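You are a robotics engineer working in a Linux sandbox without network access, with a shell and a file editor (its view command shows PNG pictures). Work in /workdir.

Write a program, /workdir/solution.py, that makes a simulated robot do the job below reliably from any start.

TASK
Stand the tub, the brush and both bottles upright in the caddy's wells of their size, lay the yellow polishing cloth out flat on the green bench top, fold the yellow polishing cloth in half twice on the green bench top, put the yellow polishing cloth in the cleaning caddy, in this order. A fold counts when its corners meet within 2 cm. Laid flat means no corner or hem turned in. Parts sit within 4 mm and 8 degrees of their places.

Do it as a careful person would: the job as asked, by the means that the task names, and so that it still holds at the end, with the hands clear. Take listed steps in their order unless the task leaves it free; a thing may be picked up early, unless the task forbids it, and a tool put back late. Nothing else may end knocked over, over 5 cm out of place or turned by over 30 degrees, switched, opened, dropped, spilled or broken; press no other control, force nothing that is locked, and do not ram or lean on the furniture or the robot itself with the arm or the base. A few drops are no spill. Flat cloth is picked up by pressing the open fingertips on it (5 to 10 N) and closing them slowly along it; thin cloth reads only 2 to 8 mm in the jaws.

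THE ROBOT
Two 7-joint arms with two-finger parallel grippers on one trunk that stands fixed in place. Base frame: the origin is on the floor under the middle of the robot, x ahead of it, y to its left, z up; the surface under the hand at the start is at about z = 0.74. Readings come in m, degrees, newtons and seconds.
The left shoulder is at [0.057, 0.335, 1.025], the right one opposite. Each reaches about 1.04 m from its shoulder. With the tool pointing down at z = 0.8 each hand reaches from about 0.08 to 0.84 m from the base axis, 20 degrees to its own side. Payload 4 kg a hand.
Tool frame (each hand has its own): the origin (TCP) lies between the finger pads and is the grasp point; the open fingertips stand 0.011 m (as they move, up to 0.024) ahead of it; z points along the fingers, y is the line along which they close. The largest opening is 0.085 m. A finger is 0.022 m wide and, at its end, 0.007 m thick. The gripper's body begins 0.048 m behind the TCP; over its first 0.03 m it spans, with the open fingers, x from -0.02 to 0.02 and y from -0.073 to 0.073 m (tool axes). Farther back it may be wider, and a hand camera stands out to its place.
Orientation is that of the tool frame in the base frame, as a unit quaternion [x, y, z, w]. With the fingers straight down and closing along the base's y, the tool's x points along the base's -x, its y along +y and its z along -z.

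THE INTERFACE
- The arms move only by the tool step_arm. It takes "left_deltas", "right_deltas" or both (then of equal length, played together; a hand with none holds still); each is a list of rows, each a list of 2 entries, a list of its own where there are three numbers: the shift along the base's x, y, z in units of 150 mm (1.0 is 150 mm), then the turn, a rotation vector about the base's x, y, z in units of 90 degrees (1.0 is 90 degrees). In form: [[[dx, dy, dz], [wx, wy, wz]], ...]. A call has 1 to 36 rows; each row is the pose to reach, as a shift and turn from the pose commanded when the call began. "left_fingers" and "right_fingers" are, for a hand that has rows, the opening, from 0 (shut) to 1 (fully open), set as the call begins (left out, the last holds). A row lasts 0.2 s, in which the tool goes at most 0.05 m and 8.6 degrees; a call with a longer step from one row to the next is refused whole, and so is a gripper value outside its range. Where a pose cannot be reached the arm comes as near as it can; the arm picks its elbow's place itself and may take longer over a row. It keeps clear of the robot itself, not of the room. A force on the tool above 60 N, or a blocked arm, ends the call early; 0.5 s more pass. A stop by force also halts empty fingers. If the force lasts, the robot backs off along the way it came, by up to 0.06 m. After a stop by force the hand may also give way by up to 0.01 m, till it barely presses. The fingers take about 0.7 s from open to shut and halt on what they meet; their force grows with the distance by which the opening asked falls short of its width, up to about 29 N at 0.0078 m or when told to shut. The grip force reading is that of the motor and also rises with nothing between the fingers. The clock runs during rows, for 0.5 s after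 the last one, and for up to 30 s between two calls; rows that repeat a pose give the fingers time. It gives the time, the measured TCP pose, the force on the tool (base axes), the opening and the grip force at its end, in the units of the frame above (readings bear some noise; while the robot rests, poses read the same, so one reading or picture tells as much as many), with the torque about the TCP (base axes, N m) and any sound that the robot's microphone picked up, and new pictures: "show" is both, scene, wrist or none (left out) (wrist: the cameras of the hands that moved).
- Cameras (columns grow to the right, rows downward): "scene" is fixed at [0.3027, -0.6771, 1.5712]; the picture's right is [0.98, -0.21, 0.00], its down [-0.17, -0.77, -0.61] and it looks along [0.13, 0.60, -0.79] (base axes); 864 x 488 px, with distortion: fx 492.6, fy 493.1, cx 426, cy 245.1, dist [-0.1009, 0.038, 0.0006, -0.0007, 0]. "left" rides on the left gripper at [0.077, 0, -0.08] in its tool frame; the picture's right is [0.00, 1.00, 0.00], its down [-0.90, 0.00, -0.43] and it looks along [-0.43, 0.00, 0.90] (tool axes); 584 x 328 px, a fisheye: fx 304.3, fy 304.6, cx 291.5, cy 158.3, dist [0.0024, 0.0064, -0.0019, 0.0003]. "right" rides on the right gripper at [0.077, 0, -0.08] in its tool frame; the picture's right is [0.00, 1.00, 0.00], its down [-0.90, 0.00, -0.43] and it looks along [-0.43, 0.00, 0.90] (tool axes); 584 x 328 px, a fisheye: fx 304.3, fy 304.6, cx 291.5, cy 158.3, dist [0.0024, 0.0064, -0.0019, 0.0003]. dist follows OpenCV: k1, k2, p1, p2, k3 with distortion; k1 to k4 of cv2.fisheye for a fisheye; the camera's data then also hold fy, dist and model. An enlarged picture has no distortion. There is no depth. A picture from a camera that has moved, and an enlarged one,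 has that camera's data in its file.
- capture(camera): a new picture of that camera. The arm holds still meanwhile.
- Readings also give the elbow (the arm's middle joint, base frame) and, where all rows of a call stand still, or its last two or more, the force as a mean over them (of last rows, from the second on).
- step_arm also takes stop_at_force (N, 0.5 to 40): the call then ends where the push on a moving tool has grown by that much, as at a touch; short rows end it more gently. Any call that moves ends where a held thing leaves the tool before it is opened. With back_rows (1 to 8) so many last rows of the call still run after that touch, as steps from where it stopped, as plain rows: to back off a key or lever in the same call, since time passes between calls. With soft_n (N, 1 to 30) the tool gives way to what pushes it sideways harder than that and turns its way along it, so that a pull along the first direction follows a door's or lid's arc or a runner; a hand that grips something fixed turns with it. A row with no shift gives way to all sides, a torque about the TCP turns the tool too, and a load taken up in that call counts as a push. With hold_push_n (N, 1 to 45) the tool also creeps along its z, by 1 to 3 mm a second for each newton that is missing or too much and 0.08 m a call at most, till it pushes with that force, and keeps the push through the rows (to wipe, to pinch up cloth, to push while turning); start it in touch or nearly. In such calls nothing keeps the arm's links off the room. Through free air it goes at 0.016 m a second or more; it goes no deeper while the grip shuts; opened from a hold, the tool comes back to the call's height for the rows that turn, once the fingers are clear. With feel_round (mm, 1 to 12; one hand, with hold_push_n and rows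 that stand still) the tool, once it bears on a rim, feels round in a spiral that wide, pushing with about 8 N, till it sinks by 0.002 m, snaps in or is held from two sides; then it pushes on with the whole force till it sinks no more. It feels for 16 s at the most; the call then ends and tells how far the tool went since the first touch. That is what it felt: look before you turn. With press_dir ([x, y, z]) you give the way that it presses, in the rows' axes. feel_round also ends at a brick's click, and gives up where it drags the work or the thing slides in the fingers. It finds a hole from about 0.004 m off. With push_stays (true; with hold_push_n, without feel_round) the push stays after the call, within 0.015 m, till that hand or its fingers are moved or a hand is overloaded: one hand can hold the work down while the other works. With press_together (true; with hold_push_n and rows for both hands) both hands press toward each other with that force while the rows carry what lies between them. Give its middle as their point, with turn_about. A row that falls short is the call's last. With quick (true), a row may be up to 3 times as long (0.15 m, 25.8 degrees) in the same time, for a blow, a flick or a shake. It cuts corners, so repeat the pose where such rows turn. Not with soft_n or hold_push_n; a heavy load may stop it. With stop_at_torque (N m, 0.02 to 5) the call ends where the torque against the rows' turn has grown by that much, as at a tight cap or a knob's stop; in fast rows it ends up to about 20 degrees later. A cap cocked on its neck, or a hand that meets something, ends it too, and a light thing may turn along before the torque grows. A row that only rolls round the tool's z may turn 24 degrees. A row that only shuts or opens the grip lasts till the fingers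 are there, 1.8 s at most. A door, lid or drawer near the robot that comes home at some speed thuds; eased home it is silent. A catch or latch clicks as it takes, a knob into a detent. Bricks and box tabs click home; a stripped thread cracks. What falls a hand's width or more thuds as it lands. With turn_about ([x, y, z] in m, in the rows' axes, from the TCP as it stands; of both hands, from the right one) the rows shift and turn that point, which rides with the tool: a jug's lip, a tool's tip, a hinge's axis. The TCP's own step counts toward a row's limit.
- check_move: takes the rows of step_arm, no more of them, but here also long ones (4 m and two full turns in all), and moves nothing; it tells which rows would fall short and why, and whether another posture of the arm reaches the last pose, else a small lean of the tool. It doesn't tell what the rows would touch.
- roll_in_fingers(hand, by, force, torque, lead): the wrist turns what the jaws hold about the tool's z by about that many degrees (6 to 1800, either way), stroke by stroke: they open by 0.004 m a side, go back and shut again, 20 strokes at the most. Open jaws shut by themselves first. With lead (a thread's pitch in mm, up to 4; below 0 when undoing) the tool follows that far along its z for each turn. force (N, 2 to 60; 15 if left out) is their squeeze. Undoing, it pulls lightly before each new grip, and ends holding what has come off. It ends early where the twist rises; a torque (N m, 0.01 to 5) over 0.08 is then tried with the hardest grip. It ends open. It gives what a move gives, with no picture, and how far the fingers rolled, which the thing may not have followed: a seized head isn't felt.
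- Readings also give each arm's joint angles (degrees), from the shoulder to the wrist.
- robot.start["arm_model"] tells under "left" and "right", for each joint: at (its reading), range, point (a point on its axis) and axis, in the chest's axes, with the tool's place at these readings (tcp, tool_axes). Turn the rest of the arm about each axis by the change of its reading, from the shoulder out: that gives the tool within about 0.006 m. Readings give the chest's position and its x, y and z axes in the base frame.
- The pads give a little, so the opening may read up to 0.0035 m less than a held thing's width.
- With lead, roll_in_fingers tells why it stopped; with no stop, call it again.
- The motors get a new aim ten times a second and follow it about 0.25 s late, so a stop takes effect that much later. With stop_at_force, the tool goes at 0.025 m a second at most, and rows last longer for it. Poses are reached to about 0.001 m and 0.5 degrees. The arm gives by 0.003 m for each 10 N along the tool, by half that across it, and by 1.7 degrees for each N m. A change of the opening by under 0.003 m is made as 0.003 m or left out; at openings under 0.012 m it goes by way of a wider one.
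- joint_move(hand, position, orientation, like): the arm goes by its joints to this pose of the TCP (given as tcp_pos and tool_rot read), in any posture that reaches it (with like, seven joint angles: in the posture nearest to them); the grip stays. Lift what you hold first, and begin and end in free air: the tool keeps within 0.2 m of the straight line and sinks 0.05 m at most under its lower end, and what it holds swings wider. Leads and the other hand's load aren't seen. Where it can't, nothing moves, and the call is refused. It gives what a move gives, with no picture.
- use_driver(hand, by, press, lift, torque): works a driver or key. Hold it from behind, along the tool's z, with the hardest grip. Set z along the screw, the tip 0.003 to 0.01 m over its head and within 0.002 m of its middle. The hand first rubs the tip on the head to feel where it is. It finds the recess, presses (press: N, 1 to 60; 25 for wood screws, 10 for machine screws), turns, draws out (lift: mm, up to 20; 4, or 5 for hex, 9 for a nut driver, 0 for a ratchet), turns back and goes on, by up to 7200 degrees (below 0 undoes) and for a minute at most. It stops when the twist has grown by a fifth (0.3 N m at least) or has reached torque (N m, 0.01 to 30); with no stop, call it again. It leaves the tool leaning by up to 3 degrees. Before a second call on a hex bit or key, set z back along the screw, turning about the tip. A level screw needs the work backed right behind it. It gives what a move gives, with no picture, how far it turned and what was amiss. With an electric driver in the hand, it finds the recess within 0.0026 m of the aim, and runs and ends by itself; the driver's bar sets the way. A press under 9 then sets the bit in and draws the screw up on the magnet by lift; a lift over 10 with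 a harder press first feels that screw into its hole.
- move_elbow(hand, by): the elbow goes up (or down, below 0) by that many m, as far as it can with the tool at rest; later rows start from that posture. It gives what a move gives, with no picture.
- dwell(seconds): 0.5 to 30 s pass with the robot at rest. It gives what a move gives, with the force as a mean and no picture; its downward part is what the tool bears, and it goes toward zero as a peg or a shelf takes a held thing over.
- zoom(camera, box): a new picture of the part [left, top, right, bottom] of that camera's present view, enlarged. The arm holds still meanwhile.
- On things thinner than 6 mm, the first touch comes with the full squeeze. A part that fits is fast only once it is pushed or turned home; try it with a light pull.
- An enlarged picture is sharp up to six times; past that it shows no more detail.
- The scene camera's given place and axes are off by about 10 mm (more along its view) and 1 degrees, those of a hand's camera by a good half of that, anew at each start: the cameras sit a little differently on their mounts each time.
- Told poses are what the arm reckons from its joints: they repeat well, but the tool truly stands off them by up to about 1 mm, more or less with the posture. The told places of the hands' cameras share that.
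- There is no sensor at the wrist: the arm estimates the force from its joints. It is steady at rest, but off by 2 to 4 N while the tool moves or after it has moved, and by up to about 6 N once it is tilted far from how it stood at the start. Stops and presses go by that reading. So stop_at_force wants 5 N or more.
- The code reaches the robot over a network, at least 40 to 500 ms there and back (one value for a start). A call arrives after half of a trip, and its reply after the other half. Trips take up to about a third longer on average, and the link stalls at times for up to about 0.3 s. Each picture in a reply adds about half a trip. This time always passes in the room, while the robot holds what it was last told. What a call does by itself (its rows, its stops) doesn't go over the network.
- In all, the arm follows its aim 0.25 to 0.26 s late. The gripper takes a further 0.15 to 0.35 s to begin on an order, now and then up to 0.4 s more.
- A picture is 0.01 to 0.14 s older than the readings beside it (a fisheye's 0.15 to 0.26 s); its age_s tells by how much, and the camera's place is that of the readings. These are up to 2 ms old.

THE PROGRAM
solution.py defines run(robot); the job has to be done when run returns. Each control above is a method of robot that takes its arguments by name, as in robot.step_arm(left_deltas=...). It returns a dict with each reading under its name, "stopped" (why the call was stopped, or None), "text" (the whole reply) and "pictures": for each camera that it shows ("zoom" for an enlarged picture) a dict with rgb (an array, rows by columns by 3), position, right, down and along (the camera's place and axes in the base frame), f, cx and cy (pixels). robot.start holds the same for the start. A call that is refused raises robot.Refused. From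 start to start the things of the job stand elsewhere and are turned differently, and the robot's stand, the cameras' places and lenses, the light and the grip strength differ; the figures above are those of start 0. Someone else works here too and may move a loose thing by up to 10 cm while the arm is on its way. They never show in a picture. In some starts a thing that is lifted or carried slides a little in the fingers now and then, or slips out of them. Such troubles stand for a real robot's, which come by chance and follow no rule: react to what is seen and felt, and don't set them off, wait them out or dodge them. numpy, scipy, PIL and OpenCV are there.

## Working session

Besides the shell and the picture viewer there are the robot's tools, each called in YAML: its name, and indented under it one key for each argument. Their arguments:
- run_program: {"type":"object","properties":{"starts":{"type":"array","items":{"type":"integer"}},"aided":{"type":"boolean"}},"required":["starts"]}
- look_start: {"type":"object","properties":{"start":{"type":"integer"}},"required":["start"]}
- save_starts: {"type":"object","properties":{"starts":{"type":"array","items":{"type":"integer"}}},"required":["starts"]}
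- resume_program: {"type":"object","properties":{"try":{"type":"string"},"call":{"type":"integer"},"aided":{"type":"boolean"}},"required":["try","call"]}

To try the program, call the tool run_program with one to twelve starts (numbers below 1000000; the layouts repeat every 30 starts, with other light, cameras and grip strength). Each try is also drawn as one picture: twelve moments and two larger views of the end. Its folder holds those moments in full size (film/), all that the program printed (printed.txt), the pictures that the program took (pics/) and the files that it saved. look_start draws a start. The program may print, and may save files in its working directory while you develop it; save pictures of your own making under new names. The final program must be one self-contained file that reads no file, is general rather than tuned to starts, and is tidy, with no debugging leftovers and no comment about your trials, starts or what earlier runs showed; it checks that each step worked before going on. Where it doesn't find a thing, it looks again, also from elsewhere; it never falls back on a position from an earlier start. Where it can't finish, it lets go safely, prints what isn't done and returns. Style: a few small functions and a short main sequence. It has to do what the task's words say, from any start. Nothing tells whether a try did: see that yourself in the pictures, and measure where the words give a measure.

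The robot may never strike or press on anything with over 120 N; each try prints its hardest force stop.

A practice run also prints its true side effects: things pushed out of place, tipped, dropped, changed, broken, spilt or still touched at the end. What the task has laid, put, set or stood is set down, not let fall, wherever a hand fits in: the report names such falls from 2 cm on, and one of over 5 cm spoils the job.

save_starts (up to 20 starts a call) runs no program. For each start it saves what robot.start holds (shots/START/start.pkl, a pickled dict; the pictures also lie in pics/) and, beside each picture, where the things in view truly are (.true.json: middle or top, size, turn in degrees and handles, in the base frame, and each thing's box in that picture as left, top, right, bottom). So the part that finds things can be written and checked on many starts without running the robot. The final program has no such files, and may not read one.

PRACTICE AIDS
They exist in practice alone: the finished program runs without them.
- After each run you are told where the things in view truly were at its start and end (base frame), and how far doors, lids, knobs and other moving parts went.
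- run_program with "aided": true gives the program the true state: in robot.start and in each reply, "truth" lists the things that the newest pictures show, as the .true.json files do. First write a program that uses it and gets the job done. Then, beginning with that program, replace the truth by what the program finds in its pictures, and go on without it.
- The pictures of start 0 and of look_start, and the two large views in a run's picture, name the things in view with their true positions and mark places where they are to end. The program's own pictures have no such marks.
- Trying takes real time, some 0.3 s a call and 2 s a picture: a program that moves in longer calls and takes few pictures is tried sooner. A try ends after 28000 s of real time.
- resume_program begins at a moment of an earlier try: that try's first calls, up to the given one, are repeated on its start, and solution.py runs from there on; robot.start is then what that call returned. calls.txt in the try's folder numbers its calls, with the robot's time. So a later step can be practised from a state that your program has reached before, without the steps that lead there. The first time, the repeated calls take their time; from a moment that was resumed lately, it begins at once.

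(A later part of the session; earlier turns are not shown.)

run_program:
  starts: [4,14,24,10,23,11,17,8,3,5,6,15]
  aided: true

```text
start 4: the program ran to its end; ended at 293 s after 116 calls; force stops 0; side effects: none; picture: runs/051_start4/film.png
truly, at the start (base frame, m): cleaning caddy middle [0.44, 0.063, 0.754], turned -92.0 degrees; green swab tub middle [0.258, 0.167, 0.78], turned -92.0 degrees; blue screen spray middle [0.252, 0.037, 0.792], turned -92.0 degrees; red keyboard brush middle [0.255, 0.099, 0.78], turned -92.0 degrees; orange dropper bottle middle [0.25, -0.021, 0.779], turned -92.0 degrees; yellow polishing cloth middle [0.395, -0.337, 0.759], its own corners [[0.462, -0.36, 0.741], [0.472, -0.266, 0.741], [0.305, -0.354, 0.741], [0.391, -0.463, 0.741]], 25% lying open; green bench top top [0.53, -0.355, 0.74], turned -90.0 degrees; cleaning caddy top [0.441, 0.097, 0.744], turned -92.0 degrees; bottle tray middle [0.254, 0.079, 0.744], turned -92.0 degrees
truly, at the end (base frame, m): cleaning caddy middle [0.44, 0.063, 0.754], turned -92.0 degrees; green swab tub middle [0.258, 0.167, 0.78], turned -92.0 degrees; blue screen spray middle [0.252, 0.037, 0.792], turned -92.0 degrees; red keyboard brush middle [0.255, 0.099, 0.78], turned -92.0 degrees; orange dropper bottle middle [0.25, -0.021, 0.779], turned -92.0 degrees; yellow polishing cloth middle [0.484, 0.106, 0.752], its own corners [[0.541, 0.027, 0.768], [0.534, 0.034, 0.774], [0.537, 0.025, 0.77], [0.542, 0.032, 0.768]], 22% lying open; green bench top top [0.53, -0.355, 0.74], turned -90.0 degrees; cleaning caddy top [0.441, 0.097, 0.744], turned -92.0 degrees; bottle tray middle [0.254, 0.079, 0.744], turned -92.0 degrees

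start 14: the program ran to its end; ended at 348 s after 120 calls; force stops 0; side effects: none; picture: runs/051_start14/film.png
truly, at the start (base frame, m): cleaning caddy middle [0.444, 0.074, 0.754], turned -91.0 degrees; green swab tub middle [0.265, 0.16, 0.78], turned -96.0 degrees; blue screen spray middle [0.251, 0.03, 0.792], turned -96.0 degrees; red keyboard brush middle [0.257, 0.092, 0.78], turned -96.0 degrees; orange dropper bottle middle [0.244, -0.027, 0.779], turned -96.0 degrees; yellow polishing cloth middle [0.395, -0.337, 0.759], its own corners [[0.462, -0.36, 0.741], [0.472, -0.266, 0.741], [0.305, -0.354, 0.741], [0.391, -0.463, 0.741]], 25% lying open; green bench top top [0.53, -0.355, 0.74], turned -90.0 degrees; cleaning caddy top [0.445, 0.108, 0.744], turned -91.0 degrees; bottle tray middle [0.255, 0.072, 0.744], turned -96.0 degrees
truly, at the end (base frame, m): cleaning caddy middle [0.444, 0.074, 0.754], turned -91.0 degrees; green swab tub middle [0.265, 0.16, 0.78], turned -96.0 degrees; blue screen spray middle [0.251, 0.03, 0.792], turned -96.0 degrees; red keyboard brush middle [0.257, 0.092, 0.78], turned -96.0 degrees; orange dropper bottle middle [0.244, -0.027, 0.779], turned -96.0 degrees; yellow polishing cloth middle [0.489, 0.118, 0.752], its own corners [[0.54, 0.05, 0.779], [0.536, 0.044, 0.777], [0.543, 0.039, 0.765], [0.542, 0.057, 0.778]], 22% lying open; green bench top top [0.53, -0.355, 0.74], turned -90.0 degrees; cleaning caddy top [0.445, 0.108, 0.744], turned -91.0 degrees; bottle tray middle [0.255, 0.072, 0.744], turned -96.0 degrees

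start 24: the program ran to its end; ended at 263 s after 106 calls; force stops 0; side effects: none; picture: runs/051_start24/film.png
truly, at the start (base frame, m): cleaning caddy middle [0.54, 0.059, 0.754], turned -89.0 degrees; green swab tub middle [0.352, 0.177, 0.78], turned -89.0 degrees; blue screen spray middle [0.354, 0.047, 0.792], turned -89.0 degrees; red keyboard brush middle [0.353, 0.109, 0.78], turned -89.0 degrees; orange dropper bottle middle [0.355, -0.011, 0.779], turned -89.0 degrees; yellow polishing cloth middle [0.495, -0.337, 0.759], its own corners [[0.562, -0.36, 0.741], [0.572, -0.266, 0.741], [0.405, -0.354, 0.741], [0.491, -0.463, 0.741]], 25% lying open; green bench top top [0.63, -0.355, 0.74], turned -90.0 degrees; cleaning caddy top [0.54, 0.093, 0.744], turned -89.0 degrees; bottle tray middle [0.353, 0.089, 0.744], turned -89.0 degrees
truly, at the end (base frame, m): cleaning caddy middle [0.54, 0.059, 0.754], turned -89.0 degrees; green swab tub middle [0.352, 0.177, 0.78], turned -89.0 degrees; blue screen spray middle [0.354, 0.047, 0.792], turned -89.0 degrees; red keyboard brush middle [0.353, 0.109, 0.78], turned -89.0 degrees; orange dropper bottle middle [0.355, -0.011, 0.779], turned -89.0 degrees; yellow polishing cloth middle [0.578, 0.109, 0.751], its own corners [[0.642, 0.038, 0.768], [0.64, 0.043, 0.781], [0.639, 0.041, 0.775], [0.644, 0.043, 0.767]], 24% lying open; green bench top top [0.63, -0.355, 0.74], turned -90.0 degrees; cleaning caddy top [0.54, 0.093, 0.744], turned -89.0 degrees; bottle tray middle [0.353, 0.089, 0.744], turned -89.0 degrees

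start 10: the program ran to its end; ended at 252 s after 100 calls; force stops 0; side effects: none; picture: runs/051_start10/film.png
truly, at the start (base frame, m): cleaning caddy middle [0.437, 0.266, 0.754], turned -90.0 degrees; green swab tub middle [0.263, 0.325, 0.78], turned -89.0 degrees; blue screen spray middle [0.265, 0.195, 0.792], turned -89.0 degrees; red keyboard brush middle [0.264, 0.257, 0.78], turned -89.0 degrees; orange dropper bottle middle [0.266, 0.137, 0.779], turned -89.0 degrees; yellow polishing cloth middle [0.395, -0.187, 0.759], its own corners [[0.462, -0.21, 0.741], [0.472, -0.116, 0.741], [0.305, -0.204, 0.741], [0.391, -0.313, 0.741]], 25% lying open; green bench top top [0.53, -0.205, 0.74], turned -90.0 degrees; cleaning caddy top [0.437, 0.3, 0.744], turned -90.0 degrees; bottle tray middle [0.264, 0.237, 0.744], turned -89.0 degrees
truly, at the end (base frame, m): cleaning caddy middle [0.437, 0.266, 0.754], turned -90.0 degrees; green swab tub middle [0.263, 0.325, 0.78], turned -89.0 degrees; blue screen spray middle [0.265, 0.195, 0.792], turned -89.0 degrees; red keyboard brush middle [0.264, 0.257, 0.78], turned -89.0 degrees; orange dropper bottle middle [0.266, 0.137, 0.779], turned -89.0 degrees; yellow polishing cloth middle [0.478, 0.315, 0.753], its own corners [[0.541, 0.247, 0.777], [0.536, 0.25, 0.782], [0.536, 0.236, 0.76], [0.534, 0.276, 0.789]], 23% lying open; green bench top top [0.53, -0.205, 0.74], turned -90.0 degrees; cleaning caddy top [0.437, 0.3, 0.744], turned -90.0 degrees; bottle tray middle [0.264, 0.237, 0.744], turned -89.0 degrees

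start 23: the program ran to its end; ended at 250 s after 97 calls; force stops 0; side effects: none; picture: runs/051_start23/film.png
truly, at the start (base frame, m): cleaning caddy middle [0.505, 0.27, 0.754], turned -90.0 degrees; green swab tub middle [0.331, 0.367, 0.78], turned -91.0 degrees; blue screen spray middle [0.329, 0.237, 0.792], turned -91.0 degrees; red keyboard brush middle [0.33, 0.299, 0.78], turned -91.0 degrees; orange dropper bottle middle [0.327, 0.179, 0.779], turned -91.0 degrees; yellow polishing cloth middle [0.445, -0.137, 0.759], its own corners [[0.512, -0.16, 0.741], [0.522, -0.066, 0.741], [0.355, -0.154, 0.741], [0.441, -0.263, 0.741]], 25% lying open; green bench top top [0.58, -0.155, 0.74], turned -90.0 degrees; cleaning caddy top [0.505, 0.304, 0.744], turned -90.0 degrees; bottle tray middle [0.33, 0.279, 0.744], turned -91.0 degrees
truly, at the end (base frame, m): cleaning caddy middle [0.505, 0.27, 0.754], turned -90.0 degrees; green swab tub middle [0.331, 0.367, 0.78], turned -91.0 degrees; blue screen spray middle [0.329, 0.237, 0.792], turned -91.0 degrees; red keyboard brush middle [0.33, 0.299, 0.78], turned -91.0 degrees; orange dropper bottle middle [0.327, 0.179, 0.779], turned -91.0 degrees; yellow polishing cloth middle [0.544, 0.31, 0.75], its own corners [[0.607, 0.232, 0.77], [0.603, 0.241, 0.774], [0.603, 0.238, 0.763], [0.608, 0.237, 0.769]], 24% lying open; green bench top top [0.58, -0.155, 0.74], turned -90.0 degrees; cleaning caddy top [0.505, 0.304, 0.744], turned -90.0 degrees; bottle tray middle [0.33, 0.279, 0.744], turned -91.0 degrees

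start 11: the program ran to its end; ended at 250 s after 97 calls; force stops 0; side effects: none; picture: runs/051_start11/film.png
truly, at the start (base frame, m): cleaning caddy middle [0.555, 0.22, 0.754], turned -90.0 degrees; green swab tub middle [0.363, 0.331, 0.78], turned -90.0 degrees; blue screen spray middle [0.362, 0.201, 0.792], turned -90.0 degrees; red keyboard brush middle [0.363, 0.263, 0.78], turned -90.0 degrees; orange dropper bottle middle [0.362, 0.143, 0.779], turned -90.0 degrees; yellow polishing cloth middle [0.495, -0.187, 0.759], its own corners [[0.562, -0.21, 0.741], [0.572, -0.116, 0.741], [0.405, -0.204, 0.741], [0.491, -0.313, 0.741]], 25% lying open; green bench top top [0.63, -0.205, 0.74], turned -90.0 degrees; cleaning caddy top [0.555, 0.254, 0.744], turned -90.0 degrees; bottle tray middle [0.362, 0.243, 0.744], turned -90.0 degrees
truly, at the end (base frame, m): cleaning caddy middle [0.555, 0.22, 0.754], turned -90.0 degrees; green swab tub middle [0.363, 0.331, 0.78], turned -90.0 degrees; blue screen spray middle [0.362, 0.201, 0.792], turned -90.0 degrees; red keyboard brush middle [0.363, 0.263, 0.78], turned -90.0 degrees; orange dropper bottle middle [0.362, 0.143, 0.779], turned -90.0 degrees; yellow polishing cloth middle [0.593, 0.263, 0.751], its own corners [[0.658, 0.19, 0.77], [0.653, 0.199, 0.775], [0.652, 0.19, 0.763], [0.658, 0.184, 0.768]], 24% lying open; green bench top top [0.63, -0.205, 0.74], turned -90.0 degrees; cleaning caddy top [0.555, 0.254, 0.744], turned -90.0 degrees; bottle tray middle [0.362, 0.243, 0.744], turned -90.0 degrees

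start 17: the program ran to its end; ended at 279 s after 97 calls; force stops 0; side effects: none; picture: runs/051_start17/film.png
truly, at the start (base frame, m): cleaning caddy middle [0.543, 0.221, 0.754], turned -87.0 degrees; green swab tub middle [0.362, 0.31, 0.78], turned -94.0 degrees; blue screen spray middle [0.353, 0.18, 0.792], turned -94.0 degrees; red keyboard brush middle [0.357, 0.242, 0.78], turned -94.0 degrees; orange dropper bottle middle [0.349, 0.122, 0.779], turned -94.0 degrees; yellow polishing cloth middle [0.495, -0.187, 0.759], its own corners [[0.562, -0.21, 0.741], [0.572, -0.116, 0.741], [0.405, -0.204, 0.741], [0.491, -0.313, 0.741]], 25% lying open; green bench top top [0.63, -0.205, 0.74], turned -90.0 degrees; cleaning caddy top [0.542, 0.255, 0.744], turned -87.0 degrees; bottle tray middle [0.356, 0.222, 0.744], turned -94.0 degrees
truly, at the end (base frame, m): cleaning caddy middle [0.543, 0.221, 0.754], turned -87.0 degrees; green swab tub middle [0.362, 0.31, 0.78], turned -94.0 degrees; blue screen spray middle [0.353, 0.18, 0.792], turned -94.0 degrees; red keyboard brush middle [0.357, 0.242, 0.78], turned -94.0 degrees; orange dropper bottle middle [0.349, 0.122, 0.779], turned -94.0 degrees; yellow polishing cloth middle [0.583, 0.262, 0.752], its own corners [[0.646, 0.186, 0.767], [0.64, 0.187, 0.766], [0.636, 0.175, 0.754], [0.648, 0.192, 0.765]], 23% lying open; green bench top top [0.63, -0.205, 0.74], turned -90.0 degrees; cleaning caddy top [0.542, 0.255, 0.744], turned -87.0 degrees; bottle tray middle [0.356, 0.222, 0.744], turned -94.0 degrees

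start 8: the program ran to its end; ended at 365 s after 141 calls; force stops 0; side effects: polishing cloth is still touched; picture: runs/051_start8/film.png
truly, at the start (base frame, m): cleaning caddy middle [0.6, 0.162, 0.754], turned -90.0 degrees; green swab tub middle [0.403, 0.246, 0.78], turned -90.0 degrees; blue screen spray middle [0.404, 0.116, 0.792], turned -90.0 degrees; red keyboard brush middle [0.404, 0.178, 0.78], turned -90.0 degrees; orange dropper bottle middle [0.405, 0.058, 0.779], turned -90.0 degrees; yellow polishing cloth middle [0.545, -0.237, 0.759], its own corners [[0.612, -0.26, 0.741], [0.622, -0.166, 0.741], [0.455, -0.254, 0.741], [0.541, -0.363, 0.741]], 25% lying open; green bench top top [0.68, -0.255, 0.74], turned -90.0 degrees; cleaning caddy top [0.6, 0.196, 0.744], turned -90.0 degrees; bottle tray middle [0.404, 0.158, 0.744], turned -90.0 degrees
truly, at the end (base frame, m): cleaning caddy middle [0.6, 0.162, 0.754], turned -90.0 degrees; green swab tub middle [0.403, 0.246, 0.78], turned -90.0 degrees; blue screen spray middle [0.404, 0.116, 0.792], turned -90.0 degrees; red keyboard brush middle [0.404, 0.178, 0.78], turned -90.0 degrees; orange dropper bottle middle [0.405, 0.058, 0.779], turned -90.0 degrees; yellow polishing cloth middle [0.575, -0.263, 0.75], its own corners [[0.596, -0.314, 0.744], [0.401, -0.163, 0.741], [0.711, -0.137, 0.741], [0.655, -0.272, 0.745]], 58% lying open; green bench top top [0.68, -0.255, 0.74], turned -90.0 degrees; cleaning caddy top [0.6, 0.196, 0.744], turned -90.0 degrees; bottle tray middle [0.404, 0.158, 0.744], turned -90.0 degrees

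start 3: the program ran to its end; ended at 256 s after 97 calls; force stops 0; side effects: none; picture: runs/051_start3/film.png
truly, at the start (base frame, m): cleaning caddy middle [0.553, 0.17, 0.754], turned -91.0 degrees; green swab tub middle [0.357, 0.254, 0.78], turned -90.0 degrees; blue screen spray middle [0.357, 0.124, 0.792], turned -90.0 degrees; red keyboard brush middle [0.357, 0.186, 0.78], turned -90.0 degrees; orange dropper bottle middle [0.358, 0.066, 0.779], turned -90.0 degrees; yellow polishing cloth middle [0.495, -0.237, 0.759], its own corners [[0.562, -0.26, 0.741], [0.572, -0.166, 0.741], [0.405, -0.254, 0.741], [0.491, -0.363, 0.741]], 25% lying open; green bench top top [0.63, -0.255, 0.74], turned -90.0 degrees; cleaning caddy top [0.554, 0.204, 0.744], turned -91.0 degrees; bottle tray middle [0.357, 0.166, 0.744], turned -90.0 degrees
truly, at the end (base frame, m): cleaning caddy middle [0.553, 0.17, 0.754], turned -91.0 degrees; green swab tub middle [0.357, 0.254, 0.78], turned -90.0 degrees; blue screen spray middle [0.357, 0.124, 0.792], turned -90.0 degrees; red keyboard brush middle [0.357, 0.186, 0.78], turned -90.0 degrees; orange dropper bottle middle [0.358, 0.066, 0.779], turned -90.0 degrees; yellow polishing cloth middle [0.594, 0.214, 0.752], its own corners [[0.654, 0.134, 0.766], [0.65, 0.138, 0.774], [0.649, 0.135, 0.76], [0.656, 0.143, 0.764]], 24% lying open; green bench top top [0.63, -0.255, 0.74], turned -90.0 degrees; cleaning caddy top [0.554, 0.204, 0.744], turned -91.0 degrees; bottle tray middle [0.357, 0.166, 0.744], turned -90.0 degrees

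start 5: the program ran to its end; ended at 265 s after 97 calls; force stops 0; side effects: none; picture: runs/051_start5/film.png
truly, at the start (base frame, m): cleaning caddy middle [0.555, 0.17, 0.754], turned -90.0 degrees; green swab tub middle [0.361, 0.256, 0.78], turned -90.0 degrees; blue screen spray middle [0.361, 0.126, 0.792], turned -90.0 degrees; red keyboard brush middle [0.361, 0.188, 0.78], turned -90.0 degrees; orange dropper bottle middle [0.36, 0.068, 0.779], turned -90.0 degrees; yellow polishing cloth middle [0.495, -0.237, 0.759], its own corners [[0.562, -0.26, 0.741], [0.572, -0.166, 0.741], [0.405, -0.254, 0.741], [0.491, -0.363, 0.741]], 25% lying open; green bench top top [0.63, -0.255, 0.74], turned -90.0 degrees; cleaning caddy top [0.555, 0.204, 0.744], turned -90.0 degrees; bottle tray middle [0.361, 0.168, 0.744], turned -90.0 degrees
truly, at the end (base frame, m): cleaning caddy middle [0.555, 0.17, 0.754], turned -90.0 degrees; green swab tub middle [0.361, 0.256, 0.78], turned -90.0 degrees; blue screen spray middle [0.361, 0.126, 0.792], turned -90.0 degrees; red keyboard brush middle [0.361, 0.188, 0.78], turned -90.0 degrees; orange dropper bottle middle [0.36, 0.068, 0.779], turned -90.0 degrees; yellow polishing cloth middle [0.589, 0.21, 0.751], its own corners [[0.658, 0.128, 0.754], [0.655, 0.13, 0.759], [0.655, 0.133, 0.761], [0.656, 0.134, 0.752]], 25% lying open; green bench top top [0.63, -0.255, 0.74], turned -90.0 degrees; cleaning caddy top [0.555, 0.204, 0.744], turned -90.0 degrees; bottle tray middle [0.361, 0.168, 0.744], turned -90.0 degrees

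start 6: the program ran to its end; ended at 260 s after 97 calls; force stops 0; side effects: none; picture: runs/051_start6/film.png
truly, at the start (base frame, m): cleaning caddy middle [0.549, 0.18, 0.754], turned -90.0 degrees; green swab tub middle [0.351, 0.28, 0.78], turned -88.0 degrees; blue screen spray middle [0.355, 0.15, 0.792], turned -88.0 degrees; red keyboard brush middle [0.353, 0.212, 0.78], turned -88.0 degrees; orange dropper bottle middle [0.357, 0.092, 0.779], turned -88.0 degrees; yellow polishing cloth middle [0.495, -0.237, 0.759], its own corners [[0.562, -0.26, 0.741], [0.572, -0.166, 0.741], [0.405, -0.254, 0.741], [0.491, -0.363, 0.741]], 25% lying open; green bench top top [0.63, -0.255, 0.74], turned -90.0 degrees; cleaning caddy top [0.549, 0.214, 0.744], turned -90.0 degrees; bottle tray middle [0.354, 0.192, 0.744], turned -88.0 degrees
truly, at the end (base frame, m): cleaning caddy middle [0.549, 0.18, 0.754], turned -90.0 degrees; green swab tub middle [0.351, 0.28, 0.78], turned -88.0 degrees; blue screen spray middle [0.355, 0.15, 0.792], turned -88.0 degrees; red keyboard brush middle [0.353, 0.212, 0.78], turned -88.0 degrees; orange dropper bottle middle [0.357, 0.092, 0.779], turned -88.0 degrees; yellow polishing cloth middle [0.59, 0.226, 0.751], its own corners [[0.651, 0.15, 0.772], [0.647, 0.158, 0.778], [0.648, 0.15, 0.766], [0.652, 0.155, 0.771]], 22% lying open; green bench top top [0.63, -0.255, 0.74], turned -90.0 degrees; cleaning caddy top [0.549, 0.214, 0.744], turned -90.0 degrees; bottle tray middle [0.354, 0.192, 0.744], turned -88.0 degrees

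start 15: the program ran to its end; ended at 275 s after 100 calls; force stops 0; side effects: none; picture: runs/051_start15/film.png
truly, at the start (base frame, m): cleaning caddy middle [0.499, 0.114, 0.754], turned -90.0 degrees; green swab tub middle [0.324, 0.199, 0.78], turned -91.0 degrees; blue screen spray middle [0.32, 0.069, 0.792], turned -91.0 degrees; red keyboard brush middle [0.322, 0.131, 0.78], turned -91.0 degrees; orange dropper bottle middle [0.319, 0.011, 0.779], turned -91.0 degrees; yellow polishing cloth middle [0.445, -0.287, 0.759], its own corners [[0.512, -0.31, 0.741], [0.522, -0.216, 0.741], [0.355, -0.304, 0.741], [0.441, -0.413, 0.741]], 25% lying open; green bench top top [0.58, -0.305, 0.74], turned -90.0 degrees; cleaning caddy top [0.5, 0.148, 0.744], turned -90.0 degrees; bottle tray middle [0.321, 0.111, 0.744], turned -91.0 degrees
truly, at the end (base frame, m): cleaning caddy middle [0.499, 0.114, 0.754], turned -90.0 degrees; green swab tub middle [0.324, 0.199, 0.78], turned -91.0 degrees; blue screen spray middle [0.32, 0.069, 0.792], turned -91.0 degrees; red keyboard brush middle [0.322, 0.131, 0.78], turned -91.0 degrees; orange dropper bottle middle [0.319, 0.011, 0.779], turned -91.0 degrees; yellow polishing cloth middle [0.538, 0.161, 0.751], its own corners [[0.601, 0.09, 0.773], [0.595, 0.096, 0.781], [0.593, 0.093, 0.774], [0.603, 0.095, 0.77]], 23% lying open; green bench top top [0.58, -0.305, 0.74], turned -90.0 degrees; cleaning caddy top [0.5, 0.148, 0.744], turned -90.0 degrees; bottle tray middle [0.321, 0.111, 0.744], turned -91.0 degrees
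```

```bash
cd /workdir; grep "Trying\|Not done\|CRASH\|reach" runs/051_start*/log.txt | cut -c1-200; python3 dev/t_f7.py 051; python3 dev/t_f6.py 051 | cut -c1-8,84-200; python3 dev/t_st.py 051 | cut -c1-130; grep -c "RESULT after" runs/051_start*/log.txt | tr '\n' ' '
```

```text
runs/051_start14/log.txt:   TEXT ['left hand out of reach, approached as far as the arm can: row 22 (row 22: the arm would meet the other arm; short by 0.013 m and 1.0 degrees)']
runs/051_start14/log.txt:Trying again: a pose was out of reach
runs/051_start14/log.txt:   TEXT ['left hand out of reach, approached as far as the arm can: row 21 (row 21: the arm would meet the other arm; short by 0.005 m and 1.0 degrees)']
runs/051_start14/log.txt:Trying again: a pose was out of reach
runs/051_start4/log.txt:   TEXT ['left hand out of reach, approached as far as the arm can: row 21 (row 21: the arm would meet the other arm; short by 0.01 m and 2.0 degrees)']
runs/051_start4/log.txt:Trying again: a pose was out of reach
runs/051_start8/log.txt:Not done the cloth's steps kept failing
051_3   H-c1  11  21 H-c2  17  16 z   1  1 Hz 25.9 close 0.8s g 10.3/26 F[-0.3,-0.7,-0.6]   c2-c1   18      end 16
051_4   H-c1  12  20 H-c2  19  18 z   2  4 Hz 25.7 close 0.9s g  2.8/33 F[0.3,1.4,0.5]      c2-c1   18      end 13
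051_5   H-c1  17  19 H-c2  21  16 z   1  1 Hz 25.9 close 0.9s g  5.3/11 F[0.5,0.4,-1.7]     c2-c1    6      end 14
051_6   H-c1  18  20 H-c2  20  17 z   1  1 Hz 26.0 close 0.9s g  5.8/7  F[1.0,-1.5,1.4]     c2-c1    6      end 12
051_10  H-c1  18  21 H-c2  21  16 z   1  1 Hz 25.5 close 0.7s g 12.4/21 F[-0.1,-0.4,-0.4]   c2-c1   20      end 19
051_11  H-c1  14  14 H-c2  21  17 z   3  1 Hz 25.6 close 0.8s g 10.8/23 F[-1.9,-1.3,-1.2]   c2-c1   19      end 14
051_14  H-c1  19  19 H-c2  20  15 z   1  2 Hz 25.9 close 1.1s g  4.8/9  F[-0.7,-0.4,0.4]    c2-c1    6      end 17
051_15  H-c1  18  18 H-c2  21  13 z   1  1 Hz 25.9 close 0.9s g  2.2/23 F[0.0,0.2,-2.0]     c2-c1   20      end 16
051_17  H-c1  12  24 H-c2  17  19 z   1  1 Hz 25.9 close 1.1s g  9.2/38 F[2.3,0.3,0.6]      c2-c1   16      end 15
051_23  H-c1  12  18 H-c2  17  18 z   3  1 Hz 26.1 close 1.3s g  4.6/43 F[0.2,1.1,0.0]      c2-c1    6      end 12
051_24  H-c1  18  19 H-c2  21  16 z   2  3 Hz 25.9 close 0.7s g 10.8/21 F[-0.5,1.5,0.2]     c2-c1  106 LOST end 16
051_3   37  12 |pre c1-H  38 -21 |c1-H  38 -22 c2-H  32 -13 bot moved   0  -1 |t-b  -2  -5
051_4   35  15 |pre c1-H  34  -6 |c1-H  44 -15 c2-H  45 -18 bot moved   2  -1 |t-b   7  -1
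051_5   40  14 |pre c1-H  37 -17 |c1-H  45 -17 c2-H  47 -14 bot moved   2   0 |t-b   4  -1
051_6   41  16 |pre c1-H  33 -19 |c1-H  44 -20 c2-H  39 -17 bot moved   4   0 |t-b  -3  -3
051_10  35  12 |pre c1-H  34 -18 |c1-H  52 -19 c2-H  35 -22 bot moved  17  -2 |t-b  -8  -6
051_11  35  12 |pre c1-H  36  -9 |c1-H  37 -10 c2-H  29 -10 bot moved   0   0 |t-b  -2   2
051_14  41  13 |pre c1-H  36 -18 |c1-H  44 -19 c2-H  36 -17 bot moved   6  -1 |t-b  -6  -4
051_15  42  13 |pre c1-H  32 -13 |c1-H  44 -12 c2-H  35  -5 bot moved   0  -1 |t-b  -2   5
051_17  39  13 |pre c1-H  30 -17 |c1-H  33 -19 c2-H  31 -19 bot moved   0   0 |t-b  -7  -6
051_23  41  14 |pre c1-H  32 -14 |c1-H  40 -14 c2-H  38 -15 bot moved   1  -1 |t-b  -4   1
051_24  31  16 |pre c1-H  32 -17 |c1-H  41 -18 c2-H  36 -14 bot moved   3   0 |t-b   5   1
== 3 {}
   search       x [ 3  0 -3 -1] y [-2  6  4 -8] dz [ 3  1 12 11] z [ 3  1 12 11] max 16 
   stow         x [91 89 80 88] y [-56 -48 -48 -58] dz [-3 -5  5  5] z [ 5  3 13 13] max 15 ('g7.2/22', 'g10.8/25')
   stow         x [15 17 35 33] y [-14  -4 -10  -8] dz [-107 -109  -83 -105] z [71 69 95 73] max 32 ('g7.2/22', 'g10.3/24')
   stow         x [94 96 89 90] y [-22 -13 -21 -18] dz [11  9  4 18] z [28 26 21 35] max 14 ('g7.2/22', 'g10.3/24')
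   search       x [144 146 139 140] y [-22 -13 -21 -18] dz [-163 -165 -169 -155] z [26 24 20 34] max 14 ('g40.0/0', 'g40.4/0')
== 4 {}
   search       x [-2 -3  3  4] y [-1  4 -3  0] dz [ 3  1 11 10] z [ 3  1 11 10] max 13 
   stow         x [93 91 87 98] y [-45 -41 -47 -42] dz [-4 -6  5  6] z [ 3  1 12 13] max 13 ('g5.9/22', 'g11.9/31')
   stow         x [-12 -10  -3   4] y [-13 -10 -16  -8] dz [-108 -111  -92 -108] z [71 68 87 71] max 21 ('g5.9/22', 'g11.2/29')
   stow         x [89 90 85 82] y [-25 -20 -28 -18] dz [14 14 17 20] z [29 29 32 35] max 11 ('g5.9/21', 'g11.2/29')
   search       x [139 140 135 132] y [-25 -20 -27 -18] dz [-161 -161 -159 -155] z [28 28 30 34] max 11 ('g39.9/0', 'g40.3/0')
== 5 {}
   search       x [-1 -3  3  0] y [-1  4  0 -2] dz [ 2  1 13 12] z [ 2  1 13 12] max 14 
   stow         x [82 80 80 80] y [-53 -48 -50 -51] dz [-6 -8  4  2] z [ 5  3 15 13] max 12 ('g5.3/43', 'g6.8/37')
   stow         x [13 12 35 34] y [-17  -5 -11 -16] dz [-97 -98 -88 -90] z [77 76 86 84] max 25 ('g4.8/42', 'g6.4/35')
   stow         x [96 95 95 94] y [-29 -22 -23 -27] dz [-2 -5  3  2] z [16 13 21 20] max 8 ('g4.8/43', 'g6.4/35')
   search       x [149 147 146 146] y [-29 -23 -24 -27] dz [-175 -177 -168 -170] z [14 12 21 19] max 9 ('g40.0/0', 'g40.5/0')
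== 6 {}
   search       x [ 2  1 -4 -1] y [-2  3  1 -3] dz [ 5  3 13 14] z [ 5  3 13 14] max 12 
   stow         x [90 89 79 88] y [-53 -48 -51 -53] dz [-2 -4  7  6] z [ 7  5 16 15] max 15 ('g9.3/17', 'g7.0/11')
   stow         x [22 25 43 42] y [-12  -6 -14  -6] dz [-104 -108  -81  -99] z [73 69 96 78] max 33 ('g7.0/13', 'g6.7/11')
   stow         x [95 96 92 92] y [-19 -14 -19 -12] dz [15 14  9 21] z [32 31 26 38] max 13 ('g7.0/12', 'g6.7/11')
== 10 {}
   search       x [  6   4 -13   4] y [-3  7  0 -3] dz [ 4  1  6 11] z [ 4  1  6 11] max 19 
   stow         x [88 83 68 85] y [-50 -40 -47 -49] dz [-5 -7 -2  2] z [ 3  1  6 10] max 20 ('g8.0/22', 'g11.6/21')
   stow         x [12 15 35 33] y [-11  17 -23  -7] dz [-113 -132  -81 -111] z [64 45 96 66] max 67 ('g6.8/19', 'g11.6/22')
   stow         x [95 89 90 89] y [-10  20 -21  -7] dz [18 30  1 23] z [37 49 20 42] max 49 ('g6.8/20', 'g11.6/22')
== 11 {}
   search       x [ 1  0 -4  3] y [-2  0  3  0] dz [ 5  3 17 14] z [ 5  3 17 14] max 14 
   stow         x [93 91 81 94] y [-49 -47 -45 -47] dz [ 1 -1 12 10] z [ 6  4 17 15] max 16 ('g7.9/22', 'g8.4/19')
   stow         x [23 24 67 47] y [-3 -8 -2  7] dz [-106 -110  -73 -102] z [ 68  64 101  72] max 57 ('g7.9/23', 'g7.2/19')
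   stow         x [102 102  96  98] y [-18 -24 -19 -10] dz [11  9  4 17] z [31 29 24 37] max 16 ('g7.9/22', 'g7.2/19')
   search       x [151 151 145 146] y [-16 -22 -16  -7] dz [-158 -160 -165 -153] z [30 28 23 35] max 17 ('g40.0/0', 'g40.0/0')
== 14 {}
   search       x [ 5  2 -7 -1] y [-2  4  2 -3] dz [ 5  3 17 15] z [ 5  3 17 15] max 17 
   stow         x [100  97  76  93] y [-52 -46 -50 -51] dz [-4 -6  6  5] z [ 6  4 16 15] max 26 ('g7.7/19', 'g6.0/14')
   stow         x [-6 -8 18 20] y [ -1   4 -15 -12] dz [-124 -124  -90 -106] z [55 55 89 73] max 46 ('g7.7/19', 'g6.0/14')
   stow         x [83 85 85 79] y [-11  -4 -22 -17] dz [25 24 11 23] z [40 39 26 38] max 22 ('g7.7/18', 'g6.0/14')
== 15 {}
   search       x [ 1  0 -3  3] y [-6  1  8 -3] dz [ 4  2 14 13] z [ 4  2 14 13] max 16 
   stow         x [94 94 85 96] y [-52 -46 -42 -49] dz [-4 -6  5  5] z [ 4  2 13 13] max 16 ('g9.6/16', 'g11.5/22')
   stow         x [ 7  9 24 21] y [-12  -5  -8  -8] dz [-113 -114  -92 -111] z [66 65 87 68] max 27 ('g6.7/10', 'g11.5/22')
   stow         x [89 91 80 82] y [-12  -7  -9  -6] dz [20 17 20 28] z [34 31 34 42] max 14 ('g7.0/10', 'g11.5/21')
== 17 {}
   search       x [ 6  3 -5 -3] y [-2  5 -1 -2] dz [ 3  2 14 14] z [ 3  2 14 14] max 15 
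   stow         x [86 85 59 76] y [-57 -52 -58 -55] dz [-2 -4  3  9] z [ 7  5 12 18] max 27 ('g6.4/23', 'g6.7/20')
   stow         x [24 24 47 44] y [-10   5 -30  -5] dz [-106 -106  -66  -93] z [ 70  70 110  83] max 57 ('g6.4/22', 'g6.4/19')
   stow         x [100 101  84  92] y [-26 -19 -38 -24] dz [ 8  6 -5  8] z [28 26 15 28] max 27 ('g6.4/23', 'g6.4/19')
   search       x [148 150 138 142] y [-23 -17 -34 -22] dz [-161 -163 -174 -162] z [27 25 14 26] max 23 ('g40.3/0', 'g40.3/0')
== 23 {}
   search       x [ 3  1 -2  0] y [-3  1  1  1] dz [ 4  2 14 13] z [ 4  2 14 13] max 12 
   stow         x [97 95 83 93] y [-52 -48 -49 -48] dz [-5 -7  5  6] z [ 4  2 14 15] max 17 ('g6.6/35', 'g6.6/22')
   stow         x [34 27 59 54] y [-9 -6 -8 -2] dz [-106 -112  -76  -96] z [ 70  64 100  80] max 48 ('g6.6/34', 'g6.3/22')
   stow         x [102 103  98  98] y [-27 -23 -22 -19] dz [ 9  8  2 13] z [30 29 23 34] max 11 ('g6.6/34', 'g6.3/21')
== 24 {}
   search       x [-2 -3  0  4] y [-2  3  3 -4] dz [ 5  3 19 14] z [ 5  3 19 14] max 16 
   stow         x [88 87 85 95] y [-50 -47 -46 -51] dz [ 0 -2 12  8] z [ 6  4 18 14] max 14 ('g8.0/23', 'g11.6/20')
   stow         x [ 7  8 33 24] y [-11  -5  -6  -7] dz [-108 -109  -90 -109] z [71 70 90 70] max 32 ('g6.4/18', 'g11.2/20')
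   stow         x [89 91 86 87] y [-10  -5  -8  -5] dz [15 14 22 28] z [29 28 36 42] max 14 ('g6.4/18', 'g11.2/20')
runs/051_start10/log.txt:6 runs/051_start11/log.txt:6 runs/051_start14/log.txt:8 runs/051_start15/log.txt:6 runs/051_start17/log.txt:6 runs/051_start23/log.txt:6 runs/051_start24/log.txt:6 runs/051_start3/log.txt:6 runs/051_start4/log.txt:7 runs/051_start5/log.txt:6 runs/051_start6/log.txt:6 runs/051_start8/log.txt:8 
```

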